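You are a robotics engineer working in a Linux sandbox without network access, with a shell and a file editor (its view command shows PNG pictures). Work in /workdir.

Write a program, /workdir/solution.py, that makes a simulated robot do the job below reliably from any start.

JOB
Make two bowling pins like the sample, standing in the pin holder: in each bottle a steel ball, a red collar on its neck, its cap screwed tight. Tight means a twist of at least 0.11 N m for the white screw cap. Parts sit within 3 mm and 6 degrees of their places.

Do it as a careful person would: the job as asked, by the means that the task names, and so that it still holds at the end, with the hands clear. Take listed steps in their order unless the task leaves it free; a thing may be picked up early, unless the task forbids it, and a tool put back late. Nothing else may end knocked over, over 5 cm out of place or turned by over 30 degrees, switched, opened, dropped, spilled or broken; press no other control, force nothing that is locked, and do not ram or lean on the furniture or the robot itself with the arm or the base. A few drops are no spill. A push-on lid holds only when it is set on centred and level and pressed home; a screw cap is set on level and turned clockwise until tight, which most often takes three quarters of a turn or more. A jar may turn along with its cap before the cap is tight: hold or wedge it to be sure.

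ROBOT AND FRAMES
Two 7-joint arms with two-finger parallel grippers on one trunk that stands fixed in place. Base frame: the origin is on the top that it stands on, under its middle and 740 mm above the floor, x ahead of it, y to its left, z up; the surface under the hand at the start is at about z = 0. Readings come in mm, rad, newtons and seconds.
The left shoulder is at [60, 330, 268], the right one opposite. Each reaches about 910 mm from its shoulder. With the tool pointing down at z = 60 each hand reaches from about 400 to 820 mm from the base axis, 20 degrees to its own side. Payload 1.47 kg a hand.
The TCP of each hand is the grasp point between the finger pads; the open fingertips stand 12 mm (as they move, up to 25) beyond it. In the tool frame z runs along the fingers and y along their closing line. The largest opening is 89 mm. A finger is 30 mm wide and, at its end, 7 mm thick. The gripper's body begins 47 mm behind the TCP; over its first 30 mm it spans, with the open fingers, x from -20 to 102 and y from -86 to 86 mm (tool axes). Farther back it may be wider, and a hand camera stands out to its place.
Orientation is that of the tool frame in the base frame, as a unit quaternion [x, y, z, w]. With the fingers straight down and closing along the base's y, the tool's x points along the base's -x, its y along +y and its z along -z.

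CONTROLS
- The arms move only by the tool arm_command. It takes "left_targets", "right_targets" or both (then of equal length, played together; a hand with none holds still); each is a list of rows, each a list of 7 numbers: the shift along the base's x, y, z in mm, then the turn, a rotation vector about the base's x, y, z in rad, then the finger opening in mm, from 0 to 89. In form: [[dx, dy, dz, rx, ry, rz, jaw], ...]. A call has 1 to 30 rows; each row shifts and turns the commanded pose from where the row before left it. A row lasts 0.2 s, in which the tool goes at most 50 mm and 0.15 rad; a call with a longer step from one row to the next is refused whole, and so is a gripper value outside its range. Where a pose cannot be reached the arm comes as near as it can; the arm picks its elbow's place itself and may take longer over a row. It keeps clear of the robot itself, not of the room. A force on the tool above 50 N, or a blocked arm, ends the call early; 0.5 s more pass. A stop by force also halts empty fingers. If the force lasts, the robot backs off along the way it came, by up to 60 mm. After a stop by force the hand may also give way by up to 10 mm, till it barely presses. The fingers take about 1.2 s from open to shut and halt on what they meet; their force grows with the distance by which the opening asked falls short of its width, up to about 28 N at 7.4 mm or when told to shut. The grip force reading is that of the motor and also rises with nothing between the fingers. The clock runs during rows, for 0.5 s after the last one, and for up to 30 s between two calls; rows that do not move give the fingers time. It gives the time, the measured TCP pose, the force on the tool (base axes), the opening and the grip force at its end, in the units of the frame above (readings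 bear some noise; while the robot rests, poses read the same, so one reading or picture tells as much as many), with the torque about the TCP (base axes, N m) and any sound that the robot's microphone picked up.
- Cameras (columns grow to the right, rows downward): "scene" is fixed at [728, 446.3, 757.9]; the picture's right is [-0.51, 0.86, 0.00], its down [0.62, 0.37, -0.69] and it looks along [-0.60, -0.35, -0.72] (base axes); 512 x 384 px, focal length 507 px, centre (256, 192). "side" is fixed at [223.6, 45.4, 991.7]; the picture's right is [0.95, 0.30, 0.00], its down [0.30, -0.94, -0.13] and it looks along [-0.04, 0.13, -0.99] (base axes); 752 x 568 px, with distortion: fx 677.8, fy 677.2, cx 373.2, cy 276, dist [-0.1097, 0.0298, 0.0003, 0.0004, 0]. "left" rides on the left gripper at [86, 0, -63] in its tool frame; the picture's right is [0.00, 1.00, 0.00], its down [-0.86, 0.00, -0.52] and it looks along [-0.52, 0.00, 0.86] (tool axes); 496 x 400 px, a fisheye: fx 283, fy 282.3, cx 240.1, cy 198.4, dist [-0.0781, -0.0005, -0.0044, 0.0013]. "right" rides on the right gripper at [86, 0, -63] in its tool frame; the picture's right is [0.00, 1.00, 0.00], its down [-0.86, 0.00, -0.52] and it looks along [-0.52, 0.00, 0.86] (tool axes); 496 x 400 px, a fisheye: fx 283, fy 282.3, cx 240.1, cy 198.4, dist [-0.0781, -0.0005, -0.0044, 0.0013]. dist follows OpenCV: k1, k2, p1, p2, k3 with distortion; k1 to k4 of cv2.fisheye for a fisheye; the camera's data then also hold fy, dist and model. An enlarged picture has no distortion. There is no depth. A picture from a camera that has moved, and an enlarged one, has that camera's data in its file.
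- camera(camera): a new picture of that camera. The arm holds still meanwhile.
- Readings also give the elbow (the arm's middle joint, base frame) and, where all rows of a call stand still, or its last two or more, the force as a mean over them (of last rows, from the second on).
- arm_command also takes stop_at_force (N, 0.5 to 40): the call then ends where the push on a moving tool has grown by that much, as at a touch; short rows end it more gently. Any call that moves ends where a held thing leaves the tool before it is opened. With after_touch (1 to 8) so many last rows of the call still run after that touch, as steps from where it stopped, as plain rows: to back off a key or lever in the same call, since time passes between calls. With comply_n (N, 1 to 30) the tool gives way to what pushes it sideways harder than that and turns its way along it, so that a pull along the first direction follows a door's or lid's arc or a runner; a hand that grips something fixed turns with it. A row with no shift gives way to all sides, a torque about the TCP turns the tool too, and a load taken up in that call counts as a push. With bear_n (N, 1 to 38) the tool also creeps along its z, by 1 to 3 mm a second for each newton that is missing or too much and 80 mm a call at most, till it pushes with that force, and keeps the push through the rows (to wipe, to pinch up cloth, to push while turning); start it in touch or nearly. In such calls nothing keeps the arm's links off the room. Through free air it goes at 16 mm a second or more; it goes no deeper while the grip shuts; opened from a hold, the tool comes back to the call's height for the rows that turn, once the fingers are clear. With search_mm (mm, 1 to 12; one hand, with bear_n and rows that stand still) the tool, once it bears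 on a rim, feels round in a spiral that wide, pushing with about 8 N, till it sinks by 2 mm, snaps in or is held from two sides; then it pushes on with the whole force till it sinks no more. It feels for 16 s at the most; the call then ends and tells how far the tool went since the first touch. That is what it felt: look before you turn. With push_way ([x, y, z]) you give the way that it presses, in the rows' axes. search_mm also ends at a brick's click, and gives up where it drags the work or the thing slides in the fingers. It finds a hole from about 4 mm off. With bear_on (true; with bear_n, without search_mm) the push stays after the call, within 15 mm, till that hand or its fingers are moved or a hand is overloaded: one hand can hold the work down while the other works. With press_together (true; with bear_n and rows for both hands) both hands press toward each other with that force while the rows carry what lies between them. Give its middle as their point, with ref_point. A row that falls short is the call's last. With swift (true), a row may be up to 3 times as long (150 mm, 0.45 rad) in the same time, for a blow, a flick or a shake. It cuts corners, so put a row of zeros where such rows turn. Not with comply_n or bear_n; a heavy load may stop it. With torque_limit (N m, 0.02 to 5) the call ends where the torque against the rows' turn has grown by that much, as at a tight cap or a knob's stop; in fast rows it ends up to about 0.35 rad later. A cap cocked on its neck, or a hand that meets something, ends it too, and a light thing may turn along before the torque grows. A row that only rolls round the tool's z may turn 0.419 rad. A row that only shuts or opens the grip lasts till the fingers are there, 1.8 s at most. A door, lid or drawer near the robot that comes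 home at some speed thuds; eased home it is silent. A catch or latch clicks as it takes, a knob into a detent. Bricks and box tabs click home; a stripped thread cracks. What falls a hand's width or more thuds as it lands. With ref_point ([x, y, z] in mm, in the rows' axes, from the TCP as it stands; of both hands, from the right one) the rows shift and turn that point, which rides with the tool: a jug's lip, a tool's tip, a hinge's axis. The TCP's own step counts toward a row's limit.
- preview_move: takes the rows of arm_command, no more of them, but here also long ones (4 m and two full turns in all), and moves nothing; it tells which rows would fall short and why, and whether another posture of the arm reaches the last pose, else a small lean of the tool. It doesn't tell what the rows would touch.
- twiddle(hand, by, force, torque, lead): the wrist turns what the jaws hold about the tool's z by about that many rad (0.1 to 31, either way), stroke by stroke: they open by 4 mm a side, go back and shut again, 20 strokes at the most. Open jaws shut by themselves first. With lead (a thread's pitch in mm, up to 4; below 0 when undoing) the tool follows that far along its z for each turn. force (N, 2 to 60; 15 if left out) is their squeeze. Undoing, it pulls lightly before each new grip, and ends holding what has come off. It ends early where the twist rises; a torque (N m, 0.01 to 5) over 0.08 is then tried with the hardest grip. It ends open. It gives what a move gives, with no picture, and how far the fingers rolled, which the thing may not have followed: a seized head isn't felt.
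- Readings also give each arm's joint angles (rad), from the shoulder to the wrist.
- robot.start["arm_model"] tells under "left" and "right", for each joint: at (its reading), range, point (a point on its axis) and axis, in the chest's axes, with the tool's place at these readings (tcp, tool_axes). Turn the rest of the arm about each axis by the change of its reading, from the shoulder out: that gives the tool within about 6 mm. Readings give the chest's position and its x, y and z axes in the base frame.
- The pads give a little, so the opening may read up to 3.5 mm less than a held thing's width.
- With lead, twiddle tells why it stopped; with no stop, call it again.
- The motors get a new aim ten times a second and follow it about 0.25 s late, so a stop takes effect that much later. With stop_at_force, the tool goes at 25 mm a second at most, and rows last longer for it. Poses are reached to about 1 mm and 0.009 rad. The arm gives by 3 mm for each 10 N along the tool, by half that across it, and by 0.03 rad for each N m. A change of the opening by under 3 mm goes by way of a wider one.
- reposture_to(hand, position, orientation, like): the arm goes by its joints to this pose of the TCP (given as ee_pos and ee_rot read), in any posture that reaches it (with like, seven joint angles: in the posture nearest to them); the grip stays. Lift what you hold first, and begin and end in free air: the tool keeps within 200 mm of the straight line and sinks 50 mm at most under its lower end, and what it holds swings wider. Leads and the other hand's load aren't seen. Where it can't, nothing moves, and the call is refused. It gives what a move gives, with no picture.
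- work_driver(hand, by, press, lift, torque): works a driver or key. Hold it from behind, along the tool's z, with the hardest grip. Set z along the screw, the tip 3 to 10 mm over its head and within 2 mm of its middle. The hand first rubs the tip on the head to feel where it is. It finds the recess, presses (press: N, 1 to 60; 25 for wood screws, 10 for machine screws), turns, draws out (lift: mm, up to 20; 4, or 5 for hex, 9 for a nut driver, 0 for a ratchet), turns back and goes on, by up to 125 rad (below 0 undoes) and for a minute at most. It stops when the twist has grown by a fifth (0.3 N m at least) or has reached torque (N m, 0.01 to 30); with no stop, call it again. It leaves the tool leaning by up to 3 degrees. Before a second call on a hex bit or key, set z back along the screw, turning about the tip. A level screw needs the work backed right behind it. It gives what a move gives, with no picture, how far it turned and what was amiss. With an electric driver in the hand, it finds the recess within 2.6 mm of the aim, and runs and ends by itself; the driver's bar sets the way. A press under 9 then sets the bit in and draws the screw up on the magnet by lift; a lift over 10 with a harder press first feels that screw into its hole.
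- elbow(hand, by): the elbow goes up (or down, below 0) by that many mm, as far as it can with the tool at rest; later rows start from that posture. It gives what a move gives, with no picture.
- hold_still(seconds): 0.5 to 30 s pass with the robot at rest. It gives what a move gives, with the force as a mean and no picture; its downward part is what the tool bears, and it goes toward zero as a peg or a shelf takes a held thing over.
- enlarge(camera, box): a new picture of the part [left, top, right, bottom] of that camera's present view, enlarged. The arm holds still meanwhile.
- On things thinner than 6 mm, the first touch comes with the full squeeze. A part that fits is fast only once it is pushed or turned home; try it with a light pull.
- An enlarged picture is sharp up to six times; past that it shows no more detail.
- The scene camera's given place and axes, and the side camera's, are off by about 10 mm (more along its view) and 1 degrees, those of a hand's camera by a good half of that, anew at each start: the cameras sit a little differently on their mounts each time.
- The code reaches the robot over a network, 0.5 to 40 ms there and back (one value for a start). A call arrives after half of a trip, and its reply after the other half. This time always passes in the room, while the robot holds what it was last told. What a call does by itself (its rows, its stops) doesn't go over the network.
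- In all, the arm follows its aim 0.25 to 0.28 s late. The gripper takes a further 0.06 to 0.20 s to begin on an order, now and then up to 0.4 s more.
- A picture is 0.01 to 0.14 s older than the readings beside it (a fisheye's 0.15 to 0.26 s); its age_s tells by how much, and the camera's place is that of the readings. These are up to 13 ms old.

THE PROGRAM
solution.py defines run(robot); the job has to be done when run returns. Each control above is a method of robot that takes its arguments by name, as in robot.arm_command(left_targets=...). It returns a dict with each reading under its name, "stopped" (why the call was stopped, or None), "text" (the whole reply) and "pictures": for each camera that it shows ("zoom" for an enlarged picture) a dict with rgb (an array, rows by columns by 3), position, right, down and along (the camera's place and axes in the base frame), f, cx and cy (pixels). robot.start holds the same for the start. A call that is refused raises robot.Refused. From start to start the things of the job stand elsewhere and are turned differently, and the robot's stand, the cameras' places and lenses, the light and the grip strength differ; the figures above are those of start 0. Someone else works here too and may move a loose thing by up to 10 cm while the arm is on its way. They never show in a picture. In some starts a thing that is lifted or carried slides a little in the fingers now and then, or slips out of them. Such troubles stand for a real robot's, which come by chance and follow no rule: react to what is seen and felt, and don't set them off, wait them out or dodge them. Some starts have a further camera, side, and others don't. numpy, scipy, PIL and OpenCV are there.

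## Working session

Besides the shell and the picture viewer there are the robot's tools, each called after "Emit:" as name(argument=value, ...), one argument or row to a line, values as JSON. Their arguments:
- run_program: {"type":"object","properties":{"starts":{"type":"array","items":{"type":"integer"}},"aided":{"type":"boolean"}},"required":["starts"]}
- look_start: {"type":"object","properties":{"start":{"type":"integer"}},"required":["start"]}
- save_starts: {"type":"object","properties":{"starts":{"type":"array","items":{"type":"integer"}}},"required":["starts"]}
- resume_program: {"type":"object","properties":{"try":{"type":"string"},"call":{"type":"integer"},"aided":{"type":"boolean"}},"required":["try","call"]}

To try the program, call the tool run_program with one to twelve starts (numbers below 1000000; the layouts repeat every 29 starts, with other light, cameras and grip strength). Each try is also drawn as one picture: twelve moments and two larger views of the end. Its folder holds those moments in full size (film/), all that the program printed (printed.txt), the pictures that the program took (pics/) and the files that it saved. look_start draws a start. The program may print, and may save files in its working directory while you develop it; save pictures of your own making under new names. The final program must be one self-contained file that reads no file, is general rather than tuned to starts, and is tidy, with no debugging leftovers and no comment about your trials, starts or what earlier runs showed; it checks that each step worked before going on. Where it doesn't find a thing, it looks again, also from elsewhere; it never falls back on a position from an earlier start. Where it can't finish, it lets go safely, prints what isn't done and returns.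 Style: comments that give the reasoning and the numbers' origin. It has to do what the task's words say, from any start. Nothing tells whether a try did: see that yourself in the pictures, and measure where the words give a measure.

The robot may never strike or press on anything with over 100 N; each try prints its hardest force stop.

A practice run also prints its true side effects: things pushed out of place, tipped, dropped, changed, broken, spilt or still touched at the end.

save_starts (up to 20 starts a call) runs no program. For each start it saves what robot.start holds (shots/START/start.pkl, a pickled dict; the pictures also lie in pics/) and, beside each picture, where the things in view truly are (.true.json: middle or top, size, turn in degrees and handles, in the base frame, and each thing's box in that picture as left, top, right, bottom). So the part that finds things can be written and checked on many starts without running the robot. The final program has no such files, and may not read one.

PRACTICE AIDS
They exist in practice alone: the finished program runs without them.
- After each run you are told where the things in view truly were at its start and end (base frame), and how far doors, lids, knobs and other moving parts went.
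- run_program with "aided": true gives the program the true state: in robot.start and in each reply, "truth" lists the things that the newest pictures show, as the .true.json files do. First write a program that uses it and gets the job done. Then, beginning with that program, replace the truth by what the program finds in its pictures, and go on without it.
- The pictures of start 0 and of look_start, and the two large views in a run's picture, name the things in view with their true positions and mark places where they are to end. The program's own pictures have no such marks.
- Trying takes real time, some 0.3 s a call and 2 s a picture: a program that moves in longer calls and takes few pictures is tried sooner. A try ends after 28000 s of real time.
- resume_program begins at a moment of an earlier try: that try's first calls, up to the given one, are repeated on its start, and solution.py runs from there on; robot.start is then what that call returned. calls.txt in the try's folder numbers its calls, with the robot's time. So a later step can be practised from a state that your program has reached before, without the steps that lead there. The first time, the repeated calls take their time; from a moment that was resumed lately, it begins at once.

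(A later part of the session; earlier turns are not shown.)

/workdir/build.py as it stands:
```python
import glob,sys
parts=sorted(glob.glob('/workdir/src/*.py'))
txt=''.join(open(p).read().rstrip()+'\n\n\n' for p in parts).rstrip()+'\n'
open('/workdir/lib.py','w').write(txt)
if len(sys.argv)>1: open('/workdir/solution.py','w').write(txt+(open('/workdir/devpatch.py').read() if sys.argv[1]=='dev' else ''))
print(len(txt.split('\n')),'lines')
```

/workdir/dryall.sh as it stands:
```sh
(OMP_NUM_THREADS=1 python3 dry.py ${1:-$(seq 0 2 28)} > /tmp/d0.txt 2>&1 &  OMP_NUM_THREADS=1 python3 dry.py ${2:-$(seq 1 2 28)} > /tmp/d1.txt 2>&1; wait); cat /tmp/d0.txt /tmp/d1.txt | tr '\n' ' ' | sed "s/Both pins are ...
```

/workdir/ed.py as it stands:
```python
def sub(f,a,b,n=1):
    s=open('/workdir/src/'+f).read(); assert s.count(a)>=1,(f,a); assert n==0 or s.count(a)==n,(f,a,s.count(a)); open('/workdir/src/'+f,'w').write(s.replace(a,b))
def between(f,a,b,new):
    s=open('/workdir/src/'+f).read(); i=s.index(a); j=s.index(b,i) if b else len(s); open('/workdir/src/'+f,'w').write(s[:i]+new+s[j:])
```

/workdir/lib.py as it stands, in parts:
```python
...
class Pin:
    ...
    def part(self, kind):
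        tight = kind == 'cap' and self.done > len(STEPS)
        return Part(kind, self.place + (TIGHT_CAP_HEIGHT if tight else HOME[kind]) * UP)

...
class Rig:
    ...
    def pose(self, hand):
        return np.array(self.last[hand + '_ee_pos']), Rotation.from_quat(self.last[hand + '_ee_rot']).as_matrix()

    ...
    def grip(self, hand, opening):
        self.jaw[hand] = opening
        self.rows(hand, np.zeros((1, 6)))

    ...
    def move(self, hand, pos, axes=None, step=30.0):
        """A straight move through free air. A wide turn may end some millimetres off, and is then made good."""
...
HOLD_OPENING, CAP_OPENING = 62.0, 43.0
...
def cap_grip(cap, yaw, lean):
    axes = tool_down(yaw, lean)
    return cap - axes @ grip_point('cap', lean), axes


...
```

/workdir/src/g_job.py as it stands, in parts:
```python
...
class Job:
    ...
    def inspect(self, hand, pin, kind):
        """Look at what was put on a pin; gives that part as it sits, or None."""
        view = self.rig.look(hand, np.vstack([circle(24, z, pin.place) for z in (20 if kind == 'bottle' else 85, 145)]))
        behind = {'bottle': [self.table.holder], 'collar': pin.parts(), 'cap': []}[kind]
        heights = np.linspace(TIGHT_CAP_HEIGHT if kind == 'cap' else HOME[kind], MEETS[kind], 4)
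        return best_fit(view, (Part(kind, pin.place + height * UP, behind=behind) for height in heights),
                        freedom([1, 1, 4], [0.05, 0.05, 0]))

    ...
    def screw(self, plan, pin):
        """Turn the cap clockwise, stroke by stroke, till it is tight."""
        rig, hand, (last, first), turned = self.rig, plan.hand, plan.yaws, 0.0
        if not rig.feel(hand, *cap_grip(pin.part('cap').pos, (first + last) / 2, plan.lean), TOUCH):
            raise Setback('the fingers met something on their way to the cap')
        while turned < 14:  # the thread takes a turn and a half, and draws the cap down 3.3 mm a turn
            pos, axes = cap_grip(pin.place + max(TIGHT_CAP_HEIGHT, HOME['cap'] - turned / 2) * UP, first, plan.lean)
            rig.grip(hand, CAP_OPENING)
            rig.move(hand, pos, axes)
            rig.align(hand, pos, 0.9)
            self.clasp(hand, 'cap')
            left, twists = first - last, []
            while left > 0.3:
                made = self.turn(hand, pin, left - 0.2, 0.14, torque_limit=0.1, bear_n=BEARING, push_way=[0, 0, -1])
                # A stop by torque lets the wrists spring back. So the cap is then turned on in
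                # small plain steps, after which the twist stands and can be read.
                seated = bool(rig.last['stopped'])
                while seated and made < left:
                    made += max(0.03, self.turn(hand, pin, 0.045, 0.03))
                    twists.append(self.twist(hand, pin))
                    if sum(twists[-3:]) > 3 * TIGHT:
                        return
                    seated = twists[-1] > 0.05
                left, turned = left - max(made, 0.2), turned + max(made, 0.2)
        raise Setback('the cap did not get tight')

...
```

```bash
cd /workdir; cat > /tmp/e.py <<'EOF'
from ed import *
sub('g_job.py','''        rig.grip(hand, CAP_OPENING)
        top, top_axes = rig.pose(hand)
        rig.move(hand, top - 68 * top_axes[:, 2], step=15)
        cap = self.inspect(hand, pin, 'cap')
''','''        rig.grip(hand, CAP_OPENING)
        top, top_axes = cap_grip(pin.part('cap').pos, np.mean(plan.yaws), plan.lean)
        rig.move(hand, top, top_axes)
        rig.move(hand, top - 65 * top_axes[:, 2], step=15)
        cap = self.inspect(hand, pin, 'cap')
''')
EOF
PYTHONPATH=. python3 /tmp/e.py; python3 build.py x; bash dryall.sh "0 6" "12 28" 2>&1 | tail -8; cat src/b_arm.py
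```

```text
1761 lines
0: ok 45+189 24s 6: ok 47+185 27s 12: ok 56+209 29s 28: ok 54+206 30s 
# ---------------------------------------------------------------- kinematics

# Link vectors and joint ranges as robot.start["arm_model"] gives them, reduced to the
# pose with all joints at zero. The left arm is the mirror image of the right one.
SHOULDER = {'left': np.array([60.0, 330, 268]), 'right': np.array([60.0, -330, 268])}
JOINT_SIGN = {'left': np.array([-1.0, 1, -1, 1, -1, 1, -1]), 'right': np.ones(7)}
UPPER_ARM = np.array([52.5, 0, 293])
FOREARM = np.array([-77.5, 0, 342.5])
WRIST_TO_TCP = np.array([-76, 0, 246.8])
HALF_TURN = np.diag([-1.0, -1, 1])
JOINT_LOW = np.array([-3.054, -2.024, -3.054, -0.052, -3.054, -1.658, -3.054])
JOINT_HIGH = np.array([3.054, 2.059, 3.054, 3.159, 3.054, 3.106, 3.054])


def link_frames(hand, q):
    """Axes and origins of the seven links for one posture or many; the last is the tool."""
    t = np.asarray(q) * JOINT_SIGN[hand]
    axes = [rot_z(t[..., 0])]
    for j in range(1, 7):
        axes.append(axes[-1] @ (rot_y if j % 2 else rot_z)(t[..., j]))
    axes[6] = axes[6] @ HALF_TURN
    shoulder = SHOULDER[hand] + 0 * t[..., :3]
    elbow = shoulder + axes[2] @ UPPER_ARM
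    wrist = elbow + axes[3] @ FOREARM
    return axes, [shoulder] * 3 + [elbow, wrist, wrist, wrist + axes[5] @ WRIST_TO_TCP]


def tool_pose(hand, q):
    axes, origins = link_frames(hand, q)
    return origins[6], axes[6]


def postures(hand, pos, axes, samples=240):
    """All postures that reach a tool pose: joint 7 is sampled, the rest follow in closed form.
    They keep clear of the joints' ends and of the straight elbow, so that rows can go on."""
    t7 = np.tile(np.linspace(JOINT_LOW[6], JOINT_HIGH[6], samples), 2)
    branch = np.repeat([1, -1], samples)
    r6 = axes @ HALF_TURN @ rot_z(-t7)
    wrist = pos - SHOULDER[hand] - r6 @ WRIST_TO_TCP
    a, b = np.linalg.norm(UPPER_ARM), np.linalg.norm(FOREARM)
    cos4 = ((wrist ** 2).sum(1) - a * a - b * b) / (2 * a * b)
    t4 = (np.arctan2(UPPER_ARM[0], UPPER_ARM[2]) - np.arctan2(FOREARM[0], FOREARM[2])
          + np.arccos(np.clip(cos4, -1, 1)))
    in4 = rot_y(-t4) @ UPPER_ARM + FOREARM
    in6 = np.einsum('nji,nj->ni', r6, wrist)
    sin5 = -in6[:, 1] / (in4[:, 0] + 1e-9)
    valid = (cos4 > -1) & (cos4 < 0.94) & (abs(sin5) < 1)
    sin5 = np.clip(sin5, -1, 1)
    t5 = np.arctan2(sin5, branch * np.sqrt(1 - sin5 ** 2))
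    t6 = np.arctan2(in4[:, 0] * np.cos(t5), in4[:, 2]) - np.arctan2(in6[:, 0], in6[:, 2])
    r3 = r6 @ rot_y(-t6) @ rot_z(-t5) @ rot_y(-t4)
    found = []
    for s in (1, -1):
        q = JOINT_SIGN[hand] * np.stack([
            np.arctan2(s * r3[:, 1, 2], s * r3[:, 0, 2]), s * np.arccos(np.clip(r3[:, 2, 2], -1, 1)),
            np.arctan2(s * r3[:, 2, 1], -s * r3[:, 2, 0]), t4, t5,
            (t6 + np.pi) % (2 * np.pi) - np.pi, t7], 1)
        found.append(q[valid & ((q > JOINT_LOW + 0.12) & (q < JOINT_HIGH - 0.12)).all(1)])
    return np.vstack(found)


def nearest_posture(hand, pos, axes, like):
    """The posture that short rows from `like` lead to, or None where they would fall short."""
    q = np.array(like, float)
    for _ in range(25):
        frames, origins = link_frames(hand, q)
        error = np.r_[(pos - origins[6]) / 300, Rotation.from_matrix(axes @ frames[6].T).as_rotvec()]
        if np.linalg.norm(error) < 3e-4:
            return q if (q > JOINT_LOW + 0.05).all() and (q < JOINT_HIGH - 0.05).all() else None
        hinge = np.array([frames[j][:, 1 if j % 2 else 2] for j in range(7)]) * JOINT_SIGN[hand][:, None]
        jacobian = np.c_[np.cross(hinge, origins[6] - np.array(origins)) / 300, hinge].T
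        step = jacobian.T @ np.linalg.solve(jacobian @ jacobian.T + 1e-3 * np.eye(6), error)
        q += step * min(1.0, 0.25 / abs(step).max())
    return None


def plain_posture(hand, bearing, reach, height, roll=0.0):
    """The posture with the whole arm in one upright plane and the fingers straight down."""
    wrist = np.array([reach + WRIST_TO_TCP[0], height + WRIST_TO_TCP[2] - SHOULDER[hand][2]])
    a, b, c = np.linalg.norm(UPPER_ARM), np.linalg.norm(FOREARM), np.linalg.norm(wrist)
    upper, fore = np.arctan2(UPPER_ARM[0], UPPER_ARM[2]), np.arctan2(FOREARM[0], FOREARM[2])
    t2 = np.arctan2(*wrist) - np.arccos((a * a + c * c - b * b) / (2 * a * c)) - upper
    t4 = upper - fore + np.arccos((c * c - a * a - b * b) / (2 * a * b))
    return np.array([bearing * JOINT_SIGN[hand][0], t2, 0, t4, 0, np.pi - t2 - t4, roll])


# ---------------------------------------------------------------- shapes and clearance

def chain(*knots):
    """Spheres (x, y, z, radius) strung closely along a polyline."""
    knots = np.array(knots, float)
    spheres = [knots[:1]]
    for a, b in zip(knots, knots[1:]):
        count = int(np.ceil(np.linalg.norm((b - a)[:3]) / min(a[3], b[3])))
        spheres.append(np.linspace(a, b, count + 1)[1:])
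    return np.vstack(spheres)


# The left arm's links, each in its own frame, traced from pictures of the robot.
LINKS = [
    np.vstack([chain((0, 0, -268, 64), (0, 0, -215, 50), (0, 0, -110, 50), (0, 20, 0, 48), (0, -70, 0, 48))]),
    chain((0, -70, 40, 47), (0, -70, 110, 46), (0, 0, 110, 46)),
    chain((0, 0, 160, 44), (0, 0, 260, 42), (52, 70, 293, 46)),
    chain((0, 70, 0, 44), (-77, 70, 70, 42), (-77, -10, 75, 42), (-77, 0, 170, 42)),
    chain((0, 0, -150, 42), (0, 60, -100, 35), (0, 85, -50, 32), (0, 80, 0, 36)),
    chain((0, 60, 0, 38), (0, -15, 0, 40), (-76, 0, 0, 42), (-76, 0, 60, 40))]
LINK_OF = np.concatenate([np.full(len(link), j) for j, link in enumerate(LINKS)])
# The camera post between the arms and its plate, which the robot does not avoid by itself.
POST = np.vstack([chain((-5, 0, 0, 16), (-145, 0, 800, 16)), [(-8, 0, 65, 36)]]
                 + [chain((-110, y, 78, 15), (56, y, 105, 13)) for y in (-15, 15)])
# The robot halts any hand that comes into this zone round its left column (mapped with preview_move).
KEEP_OUT = np.array([(67, 333, z, 77.0) for z in range(62, 240, 25)])
# Gripper body, rear box, flange, camera and its boom, in the tool frame.
GRIPPER_BODY = np.array(
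    [(4, y, -70, 25) for y in (-30, -10, 10, 30)] + [(0, y, z, 36) for y in (-18, 18) for z in (-105, -135)]
    + [(-42, 0, -98, 22), (0, 0, -175, 50), (90, 0, -80, 22), (72, 0, -98, 15), (52, 0, -113, 15)], float)
FINGER_HALF_WIDTH = 15.0


def fingertip(opening):
    """How far the tips stand beyond the TCP: they swing on 55 mm links, 12 open and 25 at most."""
    return float(np.sqrt(55 ** 2 - (opening / 2 - 9) ** 2) - 30)


def gripper_spheres(opening):
    tip, half = fingertip(opening), opening / 2
    knuckle = np.interp(opening, [0, 16, 37, 55, 89], [55, 61, 69, 76, 87]) - 9
    knuckle_z = np.interp(opening, [0, 16, 37, 55, 89], [-41, -43, -48, -55, -70])
    finger = np.array(
        [(x, half + 3.5, tip - d, 3.5) for x in (-11.5, -4, 4, 11.5) for d in (3.5, 9.5)]
        + [(x, half + 6.5, tip - d, 6.5) for x in (-9, 0, 9) for d in (18, 27, 36)]
        + [(0, half + 9, tip - 46, 11), (0, half + 17, tip - 60, 11), (0, knuckle, knuckle_z, 10),
           (0, (knuckle + 40) / 2, (knuckle_z - 95) / 2, 13)])
    return np.vstack([finger, finger * [1, -1, 1, 1], GRIPPER_BODY])


def arm_spheres(hand, q):
    """Centres (postures x spheres x 3) and radii of the links' spheres."""
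    axes, origins = link_frames(hand, np.atleast_2d(q))
    mirror = [1, 1 if hand == 'left' else -1, 1]
    centres = [(link[:, :3] * mirror) @ axes[j].transpose(0, 2, 1) + origins[j][:, None]
               for j, link in enumerate(LINKS)]
    return np.concatenate(centres, 1), np.concatenate([link[:, 3] for link in LINKS])


def block(centre, top, radius=0.0, half=(0.0, 0.0), yaw=0.0):
    """An upright obstacle: a rectangle grown by a radius, from the table up to its top."""
    return [centre[0], centre[1], np.cos(yaw), np.sin(yaw), half[0], half[1], radius, top]


FAR = 100.0  # obstacles farther than this from all the spheres' centres matter to no plan


def block_distance(points, b):
    """Distance from each point (n x 3) to the nearest block."""
    b = b[near_box(points, np.c_[b[:, :2], np.minimum(b[:, 7], points[:, 2].min())],
                   np.hypot(b[:, 4], b[:, 5]) + b[:, 6])].astype(np.float32)
    x, y, z = points.T[..., None]
    dx, dy = x - b[:, 0], y - b[:, 1]
    u, v = abs(dx * b[:, 2] + dy * b[:, 3]) - b[:, 4], abs(dy * b[:, 2] - dx * b[:, 3]) - b[:, 5]
    side = np.hypot(np.maximum(u, 0), np.maximum(v, 0)) + np.minimum(np.maximum(u, v), 0) - b[:, 6]
    above = z - b[:, 7]
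    distance = np.hypot(np.maximum(side, 0), np.maximum(above, 0)) + np.minimum(np.maximum(side, above), 0)
    return distance.min(1, initial=np.inf)


def sphere_distance(points, spheres):
    spheres = spheres[near_box(points, spheres[:, :3], spheres[:, 3])]
    return (cdist(spheres[:, :3], points) - spheres[:, 3:]).min(0, initial=np.inf)


def near_box(points, centres, radii):
    return np.linalg.norm(centres - np.clip(centres, points.min(0), points.max(0)), axis=1) < radii + FAR


class Space:
    """What one arm has to keep clear of: the things on the table, the walls, the post,
    the other arm and its own base. `tool` holds the spheres of its gripper and load."""

    def __init__(self, hand, tool, blocks, spheres, walls):
        self.hand, self.tool, self.walls = hand, tool, walls
        table_top, post_foot = block((0, 0), 0, half=(3000, 3000)), block((0, 0), 55, 50)
        self.blocks = np.array([table_top, post_foot] + list(blocks))
        self.spheres = np.vstack([POST, spheres])

    def distance(self, points, wider=0.0):
        (back, left), flat = self.walls, points.reshape(-1, 3).astype(np.float32)
        return np.minimum.reduce([block_distance(flat, self.blocks + wider * np.eye(8)[6]),
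                                  sphere_distance(flat, self.spheres) - wider,
                                  flat[:, 0] - back, left - flat[:, 1]]).reshape(points.shape[:-1])

    def tool_gaps(self, pos, axes, wider=0.0):
        """The least room round the tool at one pose or many, were all things `wider`."""
        centres = self.tool[:, :3] @ np.swapaxes(axes, -1, -2) + np.asarray(pos)[..., None, :]
        barred = sphere_distance(centres.reshape(-1, 3), KEEP_OUT).reshape(centres.shape[:-1]) < 1.4 * wider + self.tool[:, 3] / 4
        return np.where(barred, -1.0, self.distance(centres, wider) - self.tool[:, 3]).min(-1)

    def gaps(self, q):
        """For each posture: the least room round the links, round the tool, and within the arm."""
        q = np.atleast_2d(q)
        centres, radii = arm_spheres(self.hand, q)
        moving = LINK_OF > 0
        links = (self.distance(centres[:, moving]) - radii[moving]).min(1)
        pos, axes = tool_pose(self.hand, q)
        tool = self.tool[:, :3] @ axes.transpose(0, 2, 1) + pos[:, None]

        def between(a, ra, b, rb):
            square = (a * a).sum(2)[:, :, None] + (b * b).sum(2)[:, None] - 2 * a @ b.transpose(0, 2, 1)
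            return (np.sqrt(abs(square)) - ra[:, None] - rb).min((1, 2))
        base, wrist, upper = LINK_OF <= 2, LINK_OF >= 4, LINK_OF <= 3
        own = np.minimum(between(centres[:, wrist], radii[wrist], centres[:, base], radii[base]),
                         between(tool, self.tool[:, 3], centres[:, upper], radii[upper]))
        return np.stack([links, self.tool_gaps(pos, axes), own], 1)


# Room kept by links, tool and within the arm while it travels by its joints. It covers the
# traced shapes' errors and that the joints do not move quite in step.
TRAVEL_ROOM = np.array([22.0, 18.0, 30.0])
ROW_ROOM = np.array([10.0, 0.0, 20.0])  # the same for short, straight moves
JOINT_LEVER = np.array([550, 550, 350, 500, 300, 280, 110])  # mm swept per rad, at most


def leg_is_free(space, a, b, room):
    steps = int(np.linalg.norm((b - a) * JOINT_LEVER) / 18) + 2
    q = np.linspace(a, b, steps)
    return all((space.gaps(part) >= room).all() for part in (q[2::4], np.delete(q, np.s_[2::4], 0)) if len(part))


def plan_route(space, start, goal, refused):
    """Postures to pass on the way to the goal: the shortest way through a set of tidy postures,
    with each leg checked only once the search comes to use it. `refused` lists legs to avoid."""
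    hand = space.hand
    nodes = [start, goal]
    for end in (start, goal):
        pos, axes = tool_pose(hand, end)
        outward = unit((pos - SHOULDER[hand]) * [1, 1, 0])
        for shift in (70 * UP, 170 * UP, 90 * outward, 110 * (UP + outward), 120 * UP - 90 * outward):
            nodes.append(nearest_posture(hand, pos + shift, axes, end))
    for bearing in np.radians(np.arange(-60, 91, 25)) * (1 if hand == 'left' else -1) + (0 if hand == 'left' else 0.4):
        for reach, height in ((300, 230), (430, 230), (330, 380), (520, 300)):
            nodes += [plain_posture(hand, bearing, reach, height, roll) for roll in {start[6], goal[6]}]
    nodes = np.array([q for q in nodes if q is not None])
    gaps = space.gaps(nodes)
    usable = (gaps >= TRAVEL_ROOM).all(1)
    usable[:2] = True
    nodes, gaps = nodes[usable], gaps[usable]
    # A leg that begins or ends in a tight spot only must not get tighter.
    room = np.minimum(TRAVEL_ROOM, gaps - 1.5)
    length = cdist(nodes * JOINT_LEVER, nodes * JOINT_LEVER) + 250
    for leg in refused:
        length[np.ix_(*(abs(nodes - end)[:, :6].max(1) < 0.3 for end in leg))] += 5000
    queue, came_from = [(0.0, 0.0, 0, 0)], {}
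    for _ in range(400):
        while queue and queue[0][2] in came_from:
            heapq.heappop(queue)
        if not queue:
            break
        _, cost, node, parent = heapq.heappop(queue)
        if node and not leg_is_free(space, nodes[parent], nodes[node], np.minimum(room[parent], room[node])):
            continue
        came_from[node] = parent
        if node == 1:
            route = []
            while node:
                route.insert(0, nodes[node])
                node = came_from[node]
            return route
        for nxt in range(len(nodes)):
            if nxt not in came_from:
                so_far = cost + length[node, nxt]
                heapq.heappush(queue, (so_far + (nxt != 1) * length[nxt, 1], so_far, nxt, node))
    return None


def awkwardness(q):
    """Cost of a posture: twisted upper arm or forearm, a reversed shoulder, joints near their ends."""
    near_end = np.maximum(0, 0.5 - np.minimum(q - JOINT_LOW, JOINT_HIGH - q)).sum(-1)
    return 0.8 * abs(q[..., 2]) + 0.6 * abs(q[..., 4]) + 2 * np.maximum(0, abs(q[..., 0]) - 1.9) + 2 * near_end


def best_posture(space, poses, like=None):
    """The best posture at the first of `poses`, where the arm arrives by its joints and from
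    where rows reach the others. Gives its cost and the postures at all the poses, or None."""
    hand = space.hand
    q = postures(hand, *poses[0]) if space.tool_gaps(*poses[0]) >= TRAVEL_ROOM[1] else []
    if not len(q):
        return None
    cost = awkwardness(q) + (0 if like is None else 0.12 * abs(q - like).sum(1))
    order = np.argsort(cost)
    order = np.r_[order[:12:3], order[12::max(1, len(order) // 24)]]
    q, cost = q[order], cost[order]
    gaps = space.gaps(q)
    cost = cost + np.maximum(0, 50 - gaps[:, 0]) / 25 + np.maximum(0, 35 - gaps[:, 2]) / 25
    fits = (gaps >= TRAVEL_ROOM).all(1)
    for i in np.argsort(np.where(fits, cost, np.inf))[:min(4, fits.sum())]:
        found = [q[i]]
        for pose in poses[1:]:
            found.append(nearest_posture(hand, *pose, found[-1]))
            if found[-1] is None or (space.gaps(found[-1]) < ROW_ROOM).any():
                break
        else:
            return float(cost[i]), found
    return None
```

```bash
cd /workdir; cat src/c_camera.py
```

```text
# ---------------------------------------------------------------- pictures

CAMERA_AT = np.array([86.0, 0, -63])  # the hand camera's place in the tool frame


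def ramp(value, low, high):
    return np.clip((value - low) / (high - low), 0, 1)


# Colours are divided by that of the table's wood, which takes out a camera's gain and cast.
# Materials are told apart by hue, whatever the light: blue over red is then 1 for wood,
# 1.1 for the board, and 1.3 to 1.6 for white plastic and steel.
SHADES = {
    'light': lambda r, g, b: (r + g + b) / 3,
    'colour': lambda r, g, b: np.dstack([np.sqrt(r + g + b), b - r, r - g]),
    'log light': lambda r, g, b: np.log(r + g + b),
    'whiteness': lambda r, g, b: b - r,
    'steel': lambda r, g, b: np.minimum(b - r, 0.38),
    'redness': lambda r, g, b: np.clip(r - g, 0, 0.4),
    'white': lambda r, g, b: ramp(b / r, 1.17, 1.29) * ramp(g / r, 1.6, 1.4),
    'red': lambda r, g, b: ramp(r / g, 1.4, 1.9),
    'dyed': lambda r, g, b: np.maximum(ramp(abs(np.log(r / g)), 0.35, 0.5), ramp(b / r, 0.72, 0.58))}


class Lens:
    """What is learnt about a hand camera: its mounting error in the tool's axes (shift and
    rotation vector), and the colour in which it shows the table's wood."""

    def __init__(self):
        self.fix, self.wood = np.zeros(6), np.full(3, 140, np.float32)


class View:
    """A picture with its camera; `robot` holds spheres round the robot as it stood, and
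    `mount` the axes of the tool that the camera rides on."""

    def __init__(self, picture, lens, robot, mount):
        self.rgb = np.asarray(picture['rgb'])
        self.lens, self.robot, self.mount, self.nearest, self.shades = lens, robot, mount, None, {}
        self.focal = np.array([picture['f'], picture.get('fy', picture['f'])], float)
        self.centre = np.array([picture['cx'], picture['cy']], float)
        self.fisheye = [float(k) for k in picture['dist']] if picture.get('model') == 'fisheye' else None
        given = np.array([picture['right'], picture['down'], picture['along']], float).T
        self.given = np.array(picture['position'], float), Rotation.from_matrix(given).as_matrix()
        self.correct()

    def correct(self):
        (pos, axes), fix = self.given, self.lens.fix
        self.pos, self.axes = pos + self.mount @ fix[:3], Rotation.from_rotvec(self.mount @ fix[3:]).as_matrix() @ axes

    def bend(self, angle):
        k, square = self.fisheye, angle * angle
        return 1 + square * (k[0] + square * (k[1] + square * (k[2] + square * k[3])))

    def project(self, points):
        v = (points - self.pos.astype(points.dtype)) @ self.axes.astype(points.dtype)
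        if self.fisheye is None:
            scale = 1 / np.maximum(v[..., 2], 1e-3)
        else:
            off_axis = np.hypot(v[..., 0], v[..., 1]) + 1e-9
            angle = np.arctan2(off_axis, v[..., 2])
            scale = angle * self.bend(np.minimum(angle, 1.2)) / off_axis
        return v[..., :2] * scale[..., None] * self.focal + self.centre

    def rays(self, pixels):
        u = (np.asarray(pixels, float) - self.centre) / self.focal
        if self.fisheye is None:
            return unit(np.concatenate([u, np.ones_like(u[..., :1])], -1)) @ self.axes.T
        bent = angle = np.linalg.norm(u, axis=-1, keepdims=True) + 1e-12
        for _ in range(6):
            angle = bent / self.bend(angle)
        return np.concatenate([u / bent * np.sin(angle), np.cos(angle)], -1) @ self.axes.T

    def at_height(self, pixels, z):
        rays = self.rays(pixels)
        return self.pos + rays * (z - self.pos[2]) / np.minimum(rays[..., 2:], -1e-3)

    def sample(self, image, points):
        """An image's values where the points show, zero outside of it."""
        uv = self.project(points).astype(np.float32)
        flat = uv.reshape(-1, 2)
        flat = np.pad(flat, ((0, 512 - len(flat) % 512), (0, 0))).reshape(-1, 512, 2)
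        values = cv2.remap(image, flat, None, cv2.INTER_LINEAR).reshape((-1,) + image.shape[2:])
        return values[:uv.size // 2].reshape(uv.shape[:-1] + image.shape[2:])

    def shade(self, name):
        if name not in self.shades:
            self.shades[name] = SHADES[name](*np.moveaxis((self.rgb + np.float32(4)) / self.lens.wood, 2, 0))
        return self.shades[name]

    def hidden(self, points):
        """Which points lie outside the picture or behind the robot."""
        return self.sample(self.reach(), points) < np.linalg.norm(points - self.pos, axis=-1)

    def reach(self):
        """For each pixel the distance at which it meets the robot; zero where it shows nothing."""
        if self.nearest is not None:
            return self.nearest
        rows, cols = self.rgb.shape[:2]
        pixels = np.stack(np.meshgrid(np.arange(0, cols, 2) + 0.5, np.arange(0, rows, 2) + 0.5), -1)
        rays = self.rays(pixels).astype(np.float32)
        depth = np.full(rays.shape[:2], 3000, np.float32)
        for sphere in self.robot:
            offset = sphere[:3] - self.pos
            distance, radius = np.linalg.norm(offset), sphere[3] + 1.5
            if distance > radius + 25:  # the nearer ones are this camera's own housing
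                covered = rays @ (offset / distance).astype(np.float32) > np.sqrt(1 - (radius / distance) ** 2)
                depth[covered] = np.minimum(depth[covered], distance)
        depth = cv2.resize(depth, (cols, rows), interpolation=cv2.INTER_NEAREST)
        depth[cv2.blur(self.rgb.max(2), (3, 3)) < 10] = 0  # the lens's black corners
        self.nearest = cv2.erode(depth, np.ones((5, 5)), borderType=cv2.BORDER_CONSTANT, borderValue=0)
        return self.nearest


@dataclass
class Outline:
    """Points on a convex edge with their tangents, and a point inside, in the base frame.
    `shade` names the image in which the inside is the brighter (`sign` 1) or darker side;
    in the 'colour' image any change counts."""
    points: np.ndarray
    tangents: np.ndarray
    inside: np.ndarray
    shade: str
    sign: int = 1

    def only(self, keep):
        return Outline(self.points[keep], self.tangents[keep], self.inside, self.shade, self.sign)


def circle(radius, height, at=(0, 0), count=48):
    angle = np.linspace(0, 2 * np.pi, count, endpoint=False)
    return np.c_[at[0] + radius * np.cos(angle), at[1] + radius * np.sin(angle), np.full(count, float(height))]


def rectangle(half, height):
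    return np.array([(sx * half[0], sy * half[1], height) for sx, sy in ((1, 1), (-1, 1), (-1, -1), (1, -1))], float)


def polygon(corners, spacing, shade, sign=1):
    """Evenly spaced points along a closed line."""
    corners = np.vstack([corners, corners[:1]])
    sides = np.diff(corners, axis=0)
    along = np.r_[0, np.cumsum(np.linalg.norm(sides, axis=1))]
    at = np.arange(spacing / 2, along[-1], spacing)
    side = np.searchsorted(along, at) - 1
    tangents = unit(sides[side])
    return Outline(corners[side] + tangents * (at - along[side])[:, None], tangents, corners[:-1].mean(0), shade, sign)


def flatten(view, points, middle):
    """Points as a plain camera aimed at `middle` would show them, in mm at that distance."""
    ahead = unit(middle - view.pos)
    right = unit(np.cross(view.axes[:, 1], ahead))
    seen = (points - view.pos) @ np.c_[right, np.cross(ahead, right), ahead]
    return (np.linalg.norm(middle - view.pos) * seen[:, :2] / np.maximum(seen[:, 2:], 1)).astype(np.float32)


def silhouette(view, solid, spacing, shade, sign=1):
    """The edge that a convex solid, given by its points, shows against its background."""
    hull = cv2.convexHull(flatten(view, solid, solid.mean(0)), returnPoints=False)
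    return polygon(solid[hull[:, 0]], spacing, shade, sign)


def overlap(view, points, solid):
    """How far (mm) each point shows inside a convex solid's silhouette; below zero outside."""
    middle = solid.mean(0)
    hull = cv2.convexHull(flatten(view, solid, middle))[:, 0]
    outward = unit((np.roll(hull, -1, 0) - hull)[:, ::-1] * [1, -1])
    return ((hull - flatten(view, points, middle)[:, None]) * outward).sum(-1).min(1)


def trace(view, outline, reach):
    """Search across an outline for the picture's edge, `reach` mm to either side. For the
    points in sight it gives the points, how the miss grows as they move (px per mm along
    each axis), the miss itself (px) and whether an edge was found."""
    outline = outline.only(~view.hidden(outline.points))
    points = outline.points
    if not len(points):
        return points, points, np.zeros(0), np.zeros(0, bool)
    pixels = view.project(points)
    motion = (view.project(points[:, None] + 0.1 * np.eye(3)) - pixels[:, None]) / 0.1
    along = unit(np.einsum('ni,nij->nj', outline.tangents, motion))
    normals = along[:, ::-1] * [1, -1]
    normals *= np.sign(((pixels - view.project(outline.inside)) * normals).sum(1))[:, None]
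    span = max(2.0, reach * view.focal[0] / np.linalg.norm(points - view.pos, axis=1).mean())
    steps = np.arange(-span - 3, span + 3.1, 0.5)
    image = view.shade(outline.shade)
    profile = sum(cv2.remap(image, (pixels[:, None] + steps[:, None] * normals[:, None]
                                    + side * along[:, None]).astype(np.float32), None, cv2.INTER_LINEAR)
                  for side in (-1, 0, 1)) / 3
    slope = ndimage.gaussian_filter1d(profile, 2.0, axis=1, order=1, mode='nearest')
    slope = np.linalg.norm(slope, axis=2) if slope.ndim == 3 else -outline.sign * slope
    peak = np.zeros(slope.shape, bool)
    peak[:, 1:-1] = (slope[:, 1:-1] > slope[:, 2:]) & (slope[:, 1:-1] >= slope[:, :-2])
    # Of several edges the stronger wins, with a mild preference for the nearer.
    merit = np.where(peak & (slope > 0) & (abs(steps) <= span), np.sqrt(abs(slope)) * (1 - 0.5 * (steps / span) ** 2), 0)
    best, row = np.clip(merit.argmax(1), 1, len(steps) - 2), np.arange(len(pixels))
    before, top, after = (slope[row, best + k] for k in (-1, 0, 1))
    offset = steps[best] + 0.25 * (before - after) / np.minimum(before - 2 * top + after, -1e-6)
    found = (merit[row, best] > 0) & (top > 0.006)  # above the slope that grain alone gives
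    return points, np.einsum('nij,nj->ni', motion, normals), -offset, found


def freedom(shift, turn, axes=np.eye(3)):
    """How far a thing may plausibly be from its assumed pose, along and about the given axes."""
    return block_diag(axes * np.asarray(shift, float), axes * np.asarray(turn, float))


def fit(views, things, freedoms, reaches, lenses=()):
    """Move the things, and the given cameras on their mounts, till the outlines lie on the
    pictures' edges. Gives the share of the outlines that does, and how many points were seen."""
    lenses = list(lenses)
    play = freedom([10] * 3, [0.02] * 3)
    total = np.zeros(6 * (len(things) + len(lenses)))
    for reach in reaches:
        rows, misses, usable, scales = [], [], [], []
        for view in views:
            for k, thing in enumerate(things):
                for outline in thing.outlines(view):
                    for solid in (solid for cover in thing.behind for solid in cover.solids()):
                        outline = outline.only((overlap(view, outline.points, solid) < -1.5)
                                               | (outline.points[:, 2] > solid[:, 2].max() + 1))
                    points, growth, miss, found = trace(view, outline, reach)
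                    row = np.zeros((len(points), len(total) // 6, 6))
                    row[:, k] = np.c_[growth, np.cross(points - thing.pos, growth)] @ freedoms[k]
                    if view.lens in lenses:
                        row[:, len(things) + lenses.index(view.lens)] = -np.c_[
                            growth @ view.mount, np.cross(points - view.pos, growth) @ view.mount] @ play
                    rows.append(row.reshape(len(points), len(total)))
                    misses.append(miss)
                    usable.append(found)
                    scales.append(np.maximum(0.3, 0.2 * reach * np.linalg.norm(growth, axis=1)))
        if not sum(map(len, misses)):
            return 0.0, 0
        rows, misses, usable, scales = map(np.concatenate, (rows, misses, usable, scales))
        step = np.zeros(len(total))
        for widen in (4, 2, 1, 1, 1):  # reweighting, so that wrong edges lose their say
            weights = usable / (1 + ((misses + rows @ step) / (widen * scales)) ** 2)
            weighted = rows.T * weights
            step = np.linalg.solve(weighted @ rows + np.eye(len(total)), -weighted @ misses - total)
        total += step
        for thing, free, change in zip(things, freedoms, step.reshape(-1, 6)):
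            change = free @ change
            thing.pos, thing.axes = thing.pos + change[:3], Rotation.from_rotvec(change[3:]).as_matrix() @ thing.axes
        for lens, change in zip(lenses, step.reshape(-1, 6)[len(things):]):
            lens.fix = lens.fix + play @ change
            for view in views:
                view.correct()
    return float(np.mean(usable & (abs(misses + rows @ step) < np.maximum(1, 2 * scales)))), len(misses)




def best_fit(view, guesses, free):
    """Fit each guess of a thing's pose to an enlarged picture, till one is clearly right.
    Gives the best of them, or None where even that misses half of its outline."""
    best = 0.5, None
    for thing in guesses:
        share, count = fit([view], [thing], [free], (4, 2.5, 1.5, 0.8, 0.5))
        best = max(best, (share * (count > 30), thing), key=lambda pair: pair[0])
        if best[0] > 0.8:
            break
    return best[1]
```

Emit:
run_program(
  starts=[44,45,46,47],
)

```text
start 44: the program ran to its end; ended at 568 s after 342 calls; force stops 0; side effects: none; picture: runs/037_start44/film.png
truly, at the start (base frame, mm): empty white bottle middle [106.0, 67.0, 56.0], turned 92.0 degrees; steel ball middle [389.0, 32.0, 8.0], turned 152.0 degrees; red collar middle [30.0, 232.0, 5.0], turned 56.0 degrees; empty white bottle middle [103.0, 137.0, 56.0], turned -86.0 degrees; steel ball middle [299.0, 120.0, 14.0], turned -171.0 degrees; red collar middle [234.0, 285.0, 11.0], turned 110.0 degrees; white screw cap middle [350.0, 119.0, 16.0], turned -129.0 degrees; white screw cap middle [320.0, -84.0, 16.0], turned -123.0 degrees; red t-shirt middle [298.0, 530.0, 22.0]; pin work board middle [260.0, 110.0, 73.0], turned 90.0 degrees; pin holder middle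 [220.0, 110.0, 15.0], turned 90.0 degrees
truly, at the end (base frame, mm): empty white bottle middle [222.0, 67.0, 68.0], turned 117.0 degrees; steel ball middle [222.0, 67.0, 24.0], turned -114.0 degrees; red collar middle [223.0, 67.0, 101.0], turned 14.0 degrees; empty white bottle middle [221.0, 155.0, 68.0], turned -94.0 degrees; steel ball middle [221.0, 155.0, 24.0], turned -172.0 degrees; red collar middle [220.0, 154.0, 101.0], turned 110.0 degrees; white screw cap middle [221.0, 155.0, 118.0], turned 90.0 degrees; white screw cap middle [222.0, 67.0, 118.0], turned 114.0 degrees; red t-shirt middle [298.0, 530.0, 22.0]; green long-sleeved shirt middle [269.0, -301.0, 26.0]
Both pins are made.

start 45: the program ran to its end; ended at 438 s after 258 calls; force stops 0; side effects: none; picture: runs/037_start45/film.png
truly, at the start (base frame, mm): empty white bottle middle [404.0, 86.0, 62.0], turned 154.0 degrees; steel ball middle [408.0, 297.0, 14.0], turned -27.0 degrees; red collar middle [377.0, 206.0, 11.0], turned 5.0 degrees; empty white bottle middle [466.0, 263.0, 56.0], turned 118.0 degrees; steel ball middle [455.0, 149.0, 8.0], turned -122.0 degrees; red collar middle [204.0, 331.0, 10.0], turned -82.0 degrees; white screw cap middle [408.0, 382.0, 16.0], turned 48.0 degrees; white screw cap middle [303.0, 68.0, 16.0], turned -28.0 degrees; red t-shirt middle [348.0, 630.0, 22.0]; pin work board middle [310.0, 210.0, 73.0], turned 90.0 degrees; green long-sleeved shirt middle [319.0, -201.0, 26.0]; pin holder middle [270.0, 210.0, 15.0], turned 90.0 degrees; folded t-shirt middle [89.0, 600.0, 31.0], turned 91.0 degrees; folded t-shirt middle [89.0, 608.0, 10.0], turned 89.0 degrees
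truly, at the end (base frame, mm): empty white bottle middle [271.0, 167.0, 68.0], turned 154.0 degrees; steel ball middle [271.0, 167.0, 24.0], turned 105.0 degrees; red collar middle [272.0, 167.0, 101.0], turned -15.0 degrees; empty white bottle middle [466.0, 263.0, 56.0], turned 118.0 degrees; steel ball middle [455.0, 149.0, 8.0], turned -122.0 degrees; red collar middle [203.0, 331.0, 9.0], turned -83.0 degrees; white screw cap middle [408.0, 382.0, 16.0], turned 48.0 degrees; white screw cap middle [271.0, 167.0, 118.0], turned 162.0 degrees; red t-shirt middle [348.0, 630.0, 22.0]; green long-sleeved shirt middle [319.0, -201.0, 26.0]; folded t-shirt middle [89.0, 600.0, 31.0], turned 91.0 degrees; folded t-shirt middle [89.0, 608.0, 10.0], turned 89.0 degrees
Setback: no bottle was found
Setback: no bottle was found
Setback: no bottle was found
Setback: no bottle was found
Not done for one pin: put the bottle in, put the ball in, put the collar in, put the cap in, tighten the cap

start 46: the program ran to its end; ended at 548 s after 330 calls; force stops 0; side effects: none; picture: runs/037_start46/film.png
truly, at the start (base frame, mm): empty white bottle middle [324.0, 66.0, 62.0], turned 96.0 degrees; steel ball middle [266.0, -24.0, 14.0], turned 33.0 degrees; red collar middle [80.0, 196.0, 5.0], turned 126.0 degrees; empty white bottle middle [90.0, 14.0, 56.0], turned -37.0 degrees; steel ball middle [411.0, 69.0, 8.0], turned -140.0 degrees; red collar middle [208.0, 399.0, 11.0], turned 166.0 degrees; white screw cap middle [405.0, 117.0, 10.0], turned -138.0 degrees; white screw cap middle [344.0, 370.0, 16.0], turned 54.0 degrees; pin work board middle [260.0, 160.0, 73.0], turned 90.0 degrees; pin holder middle [220.0, 160.0, 15.0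], turned 90.0 degrees; red t-shirt middle [298.0, 580.0, 22.0]; green long-sleeved shirt middle [269.0, -251.0, 26.0]
truly, at the end (base frame, mm): empty white bottle middle [219.0, 206.0, 68.0], turned 134.0 degrees; steel ball middle [221.0, 119.0, 24.0], turned 95.0 degrees; red collar middle [220.0, 120.0, 101.0], turned 106.0 degrees; empty white bottle middle [221.0, 119.0, 68.0], turned -67.0 degrees; steel ball middle [219.0, 206.0, 24.0], turned -151.0 degrees; red collar middle [219.0, 206.0, 101.0], turned -115.0 degrees; white screw cap middle [221.0, 119.0, 118.0], turned 47.0 degrees; white screw cap middle [219.0, 206.0, 118.0], turned 169.0 degrees; red t-shirt middle [298.0, 580.0, 22.0]; green long-sleeved shirt middle [269.0, -251.0, 26.0]
Both pins are made.

start 47: the program ran to its end; ended at 541 s after 328 calls; force stops 0; side effects: none; picture: runs/037_start47/film.png
truly, at the start (base frame, mm): empty white bottle middle [354.0, -48.0, 62.0], turned -18.0 degrees; steel ball middle [408.0, 234.0, 14.0], turned 167.0 degrees; red collar middle [155.0, 265.0, 5.0], turned 79.0 degrees; empty white bottle middle [376.0, 337.0, 62.0], turned 131.0 degrees; steel ball middle [175.0, 78.0, 8.0], turned -137.0 degrees; red collar middle [465.0, 246.0, 5.0], turned 52.0 degrees; white screw cap middle [449.0, 102.0, 10.0], turned -90.0 degrees; white screw cap middle [220.0, 279.0, 16.0], turned 1.0 degrees; red t-shirt middle [348.0, 580.0, 22.0]; pin work board middle [310.0, 160.0, 73.0], turned 90.0 degrees; pin holder middle [270.0, 160.0, 15.0], turned 90.0 degrees; green long-sleeved shirt middle [319.0, -251.0, 26.0]
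truly, at the end (base frame, mm): empty white bottle middle [270.0, 117.0, 68.0], turned 20.0 degrees; steel ball middle [273.0, 204.0, 24.0], turned -167.0 degrees; red collar middle [273.0, 204.0, 101.0], turned 73.0 degrees; empty white bottle middle [273.0, 204.0, 68.0], turned 124.0 degrees; steel ball middle [270.0, 117.0, 24.0], turned -110.0 degrees; red collar middle [270.0, 117.0, 101.0], turned 27.0 degrees; white screw cap middle [270.0, 117.0, 118.0], turned 95.0 degrees; white screw cap middle [273.0, 204.0, 118.0], turned -172.0 degrees; red t-shirt middle [348.0, 580.0, 22.0]; green long-sleeved shirt middle [319.0, -251.0, 26.0]; folded t-shirt middle [89.0, 550.0, 31.0], turned 91.0 degrees; folded t-shirt middle [89.0, 558.0, 10.0], turned 89.0 degrees
Both pins are made.
```

View /workdir/runs/037_start45/film.png

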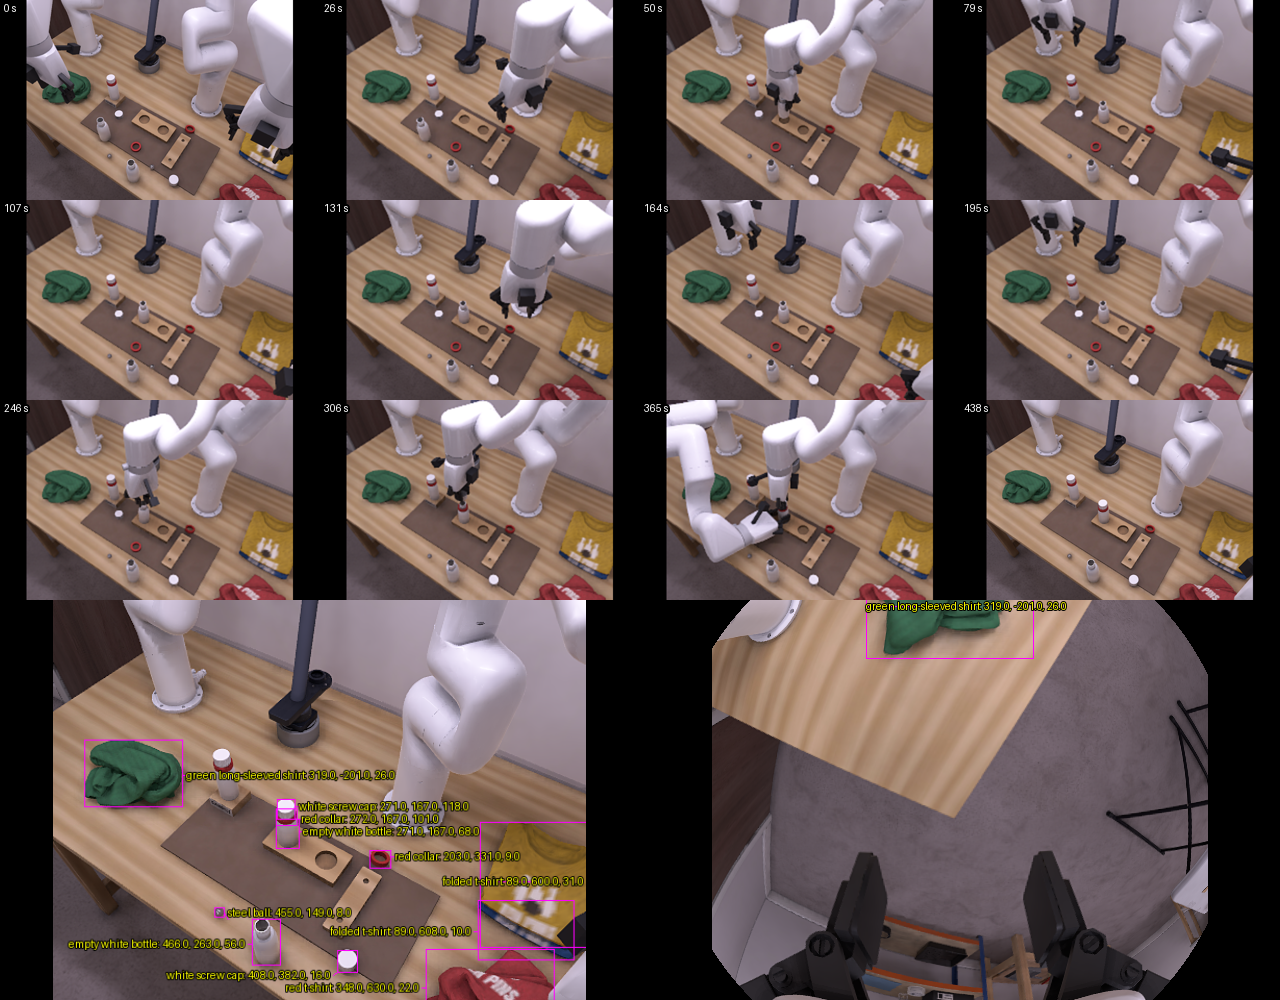

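```bash
cd /workdir; ls runs/037_start45; ls runs/037_start45/pics | head -30; head -30 runs/037_start45/calls.txt | cut -c1-150; cat vz.py
```

```text
calls.txt
film
film.png
pics
printed.txt
solution.py
000_left.json
000_left.png
000_right.json
000_right.png
000_scene.json
000_scene.png
000_side.json
000_side.png
003_right.json
003_right.png
006_right.json
006_right.png
008_right.json
008_right.png
011_right.json
011_right.png
015_left.json
015_left.png
017_left.json
017_left.png
021_left.json
021_left.png
023_left.json
023_left.png
027_left.json
027_left.png
037_zoom.json
037_zoom.png
046_zoom.json
046_zoom.png
1 2.8 s reposture_to
2 4.4 s reposture_to
3 4.7 s camera
4 7.3 s reposture_to
5 7.6 s camera
6 10.0 s reposture_to
7 10.3 s camera
8 13.2 s reposture_to
9 13.5 s camera
10 16.3 s reposture_to
11 19.5 s reposture_to
12 19.9 s camera
13 21.9 s reposture_to
14 22.2 s camera
15 23.7 s reposture_to
16 25.6 s reposture_to
17 25.9 s camera
18 27.9 s reposture_to
19 28.2 s camera
20 38.0 s arm_command
21 39.6 s reposture_to
22 39.9 s camera
23 40.0 s preview_move
24 41.0 s arm_command
25 44.9 s arm_command
26 46.2 s arm_command
27 47.5 s arm_command
28 48.8 s arm_command
29 50.4 s reposture_to
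30 50.7 s enlarge
from ds import *; import mont
def getview(run,n):
    d=pickle.load(open(f'/workdir/runs/{run}/views/{n:03d}.pkl','rb')); L=Lens(); L.fix,L.wood=d['fix'],d['wood']
    v=View(d['pic'],L,d['robot'],d['tool'][1]); v.d=d; return v
def thing(d):
    t=(Slab if d['kind'] in SLABS else Part)(d['kind'],d['pos'],d['axes']); t.behind=[thing(b) for b in d['behind']]; return t
def fits(run): return pickle.load(open(f'/workdir/runs/{run}/fits.pkl','rb'))
def draw(v,things,img=None):
    img=np.ascontiguousarray(v.rgb[...,::-1]).copy() if img is None else img
    for t in things:
        for o in t.outlines(v):
            for s in (s for c in t.behind for s in c.solids()): o=o.only((overlap(v,o.points,s)<-1.5)|(o.points[:,2]>s[:,2].max()+1))
            if not len(o.points): continue
            hid=v.hidden(o.points)
            for p,h in zip(v.project(o.points),hid): cv2.circle(img,tuple(int(round(x)) for x in p),1,(255,0,0) if h else (0,255,0),-1)
    return img
if __name__=='__main__':
    ims=[]
    for a in sys.argv[2:]:
        run,ns=a.split(':')
        for n in map(int,ns.split(',')):
            v=getview(run,n); F=[f for f in fits(run) if f['n']==n]
            if len({f['after']['kind'] for f in F})<len(F): F=[max(F,key=lambda f:f['result'][0])]
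            ims.append(draw(v,[thing(f['after']) for f in F]))
    print([i.shape for i in ims]); mont.mont(ims,'/workdir/v/m.png',int(sys.argv[1]))
```

```bash
cd /workdir; cat ds.py; cat runs/037_start45/pics/003_right.json; ls runs; ls runs/037_start45/pics | grep -v zoom | grep png | tr '\n' ' '
```

```text
import pickle,glob,re,time,os,sys
from lib import *
np.set_printoptions(precision=2,suppress=True,linewidth=170)
def surveys():
    return sorted(glob.glob('/workdir/runs/*/survey.pkl'))
def load(f):
    d=pickle.load(open(f,'rb')); lens={h:Lens() for h in HANDS}; views=[View(e['pic'],lens[e['hand']],e['robot'],Rotation.from_quat(e['last'][e['hand']+'_ee_rot']).as_matrix()) for e in d]
    truth={}
    for e in d:
        for t in e['truth'] or []: truth[(t['name'],tuple(t['centre']))]=t
    return views,list(truth.values()),lens
def kind(t): return {'bottle':'bottle','ball':'ball','collar':'collar','cap':'cap','holder':'holder','board':'board'}.get(t['name'].split()[-1])
def closes(f,lens):
    g=f.replace('survey','close')
    d=pickle.load(open(g,'rb')) if os.path.exists(g) else []
    for e in d: e['view']=View(e['pic'],lens[e['hand']],e['robot'],Rotation.from_quat(e['last'][e['hand']+'_ee_rot']).as_matrix())
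    return d
def yaw(t): return np.degrees(np.arctan2(t.axes[1,0],t.axes[0,0]))
def calibrated():
    C=pickle.load(open('/workdir/calib.pkl','rb'))
    for f in surveys():
        if f not in C: continue
        views,truth,lens=load(f); b,h,s,L,R=C[f]
        for l,m in((lens['left'],L),(lens['right'],R)): l.fix,l.wood=m.fix,m.wood
        for v in views: v.correct()
        yield f,views,truth,lens,b,h,s
{"position": [143.0, -20.3, 353.5], "right": [-0.0021, 1.0, -0.0021], "down": [0.8567, 0.0029, 0.5157], "along": [0.5157, -0.0007, -0.8567], "f": 283.0, "cx": 240.1, "cy": 198.4, "fy": 282.3, "dist": [-0.0781, -0.0005, -0.0044, 0.0013], "model": "fisheye", "age_s": 0.207}003_start0
004_start0
005_start0
006_start16
007_start3
008_start25
009_start25
010_start25
011_start25
012_start25
013_start25
014_start25
015_start25
016_start25
017_start25
018_start12
018_start17
019_start25
020_start25
021_start25
022_start25
023_start2
023_start20
023_start3
024_start25
025_start1
025_start10
025_start11
025_start14
025_start15
025_start21
025_start22
025_start24
025_start27
025_start28
025_start6
025_start8
026_start0
026_start12
026_start3
026_start8
027_start8
028_start8
029_start0
029_start12
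029_start3
029_start8
030_start0
030_start12
030_start3
030_start8
031_start1
031_start11
031_start2
031_start20
031_start4
031_start5
031_start6
031_start7
032_start6
033_start6
034_start6
035_start6
036_start10
036_start11
036_start13
036_start14
036_start2
036_start4
036_start6
036_start9
037_start44
037_start45
037_start46
037_start47
000_left.png 000_right.png 000_scene.png 000_side.png 003_right.png 006_right.png 008_right.png 011_right.png 015_left.png 017_left.png 021_left.png 023_left.png 027_left.png 051_right.png 054_right.png 056_right.png 059_right.png 063_left.png 065_left.png 068_left.png 070_left.png 079_right.png 081_right.png 084_right.png 086_right.png 090_left.png 092_left.png 096_left.png 100_left.png 109_right.png 111_right.png 113_right.png 116_right.png 119_left.png 121_left.png 125_left.png 127_left.png 136_right.png 138_right.png 140_right.png 142_right.png 146_left.png 148_left.png 150_left.png 153_left.png 156_left.png 181_left.png 210_left.png 
```

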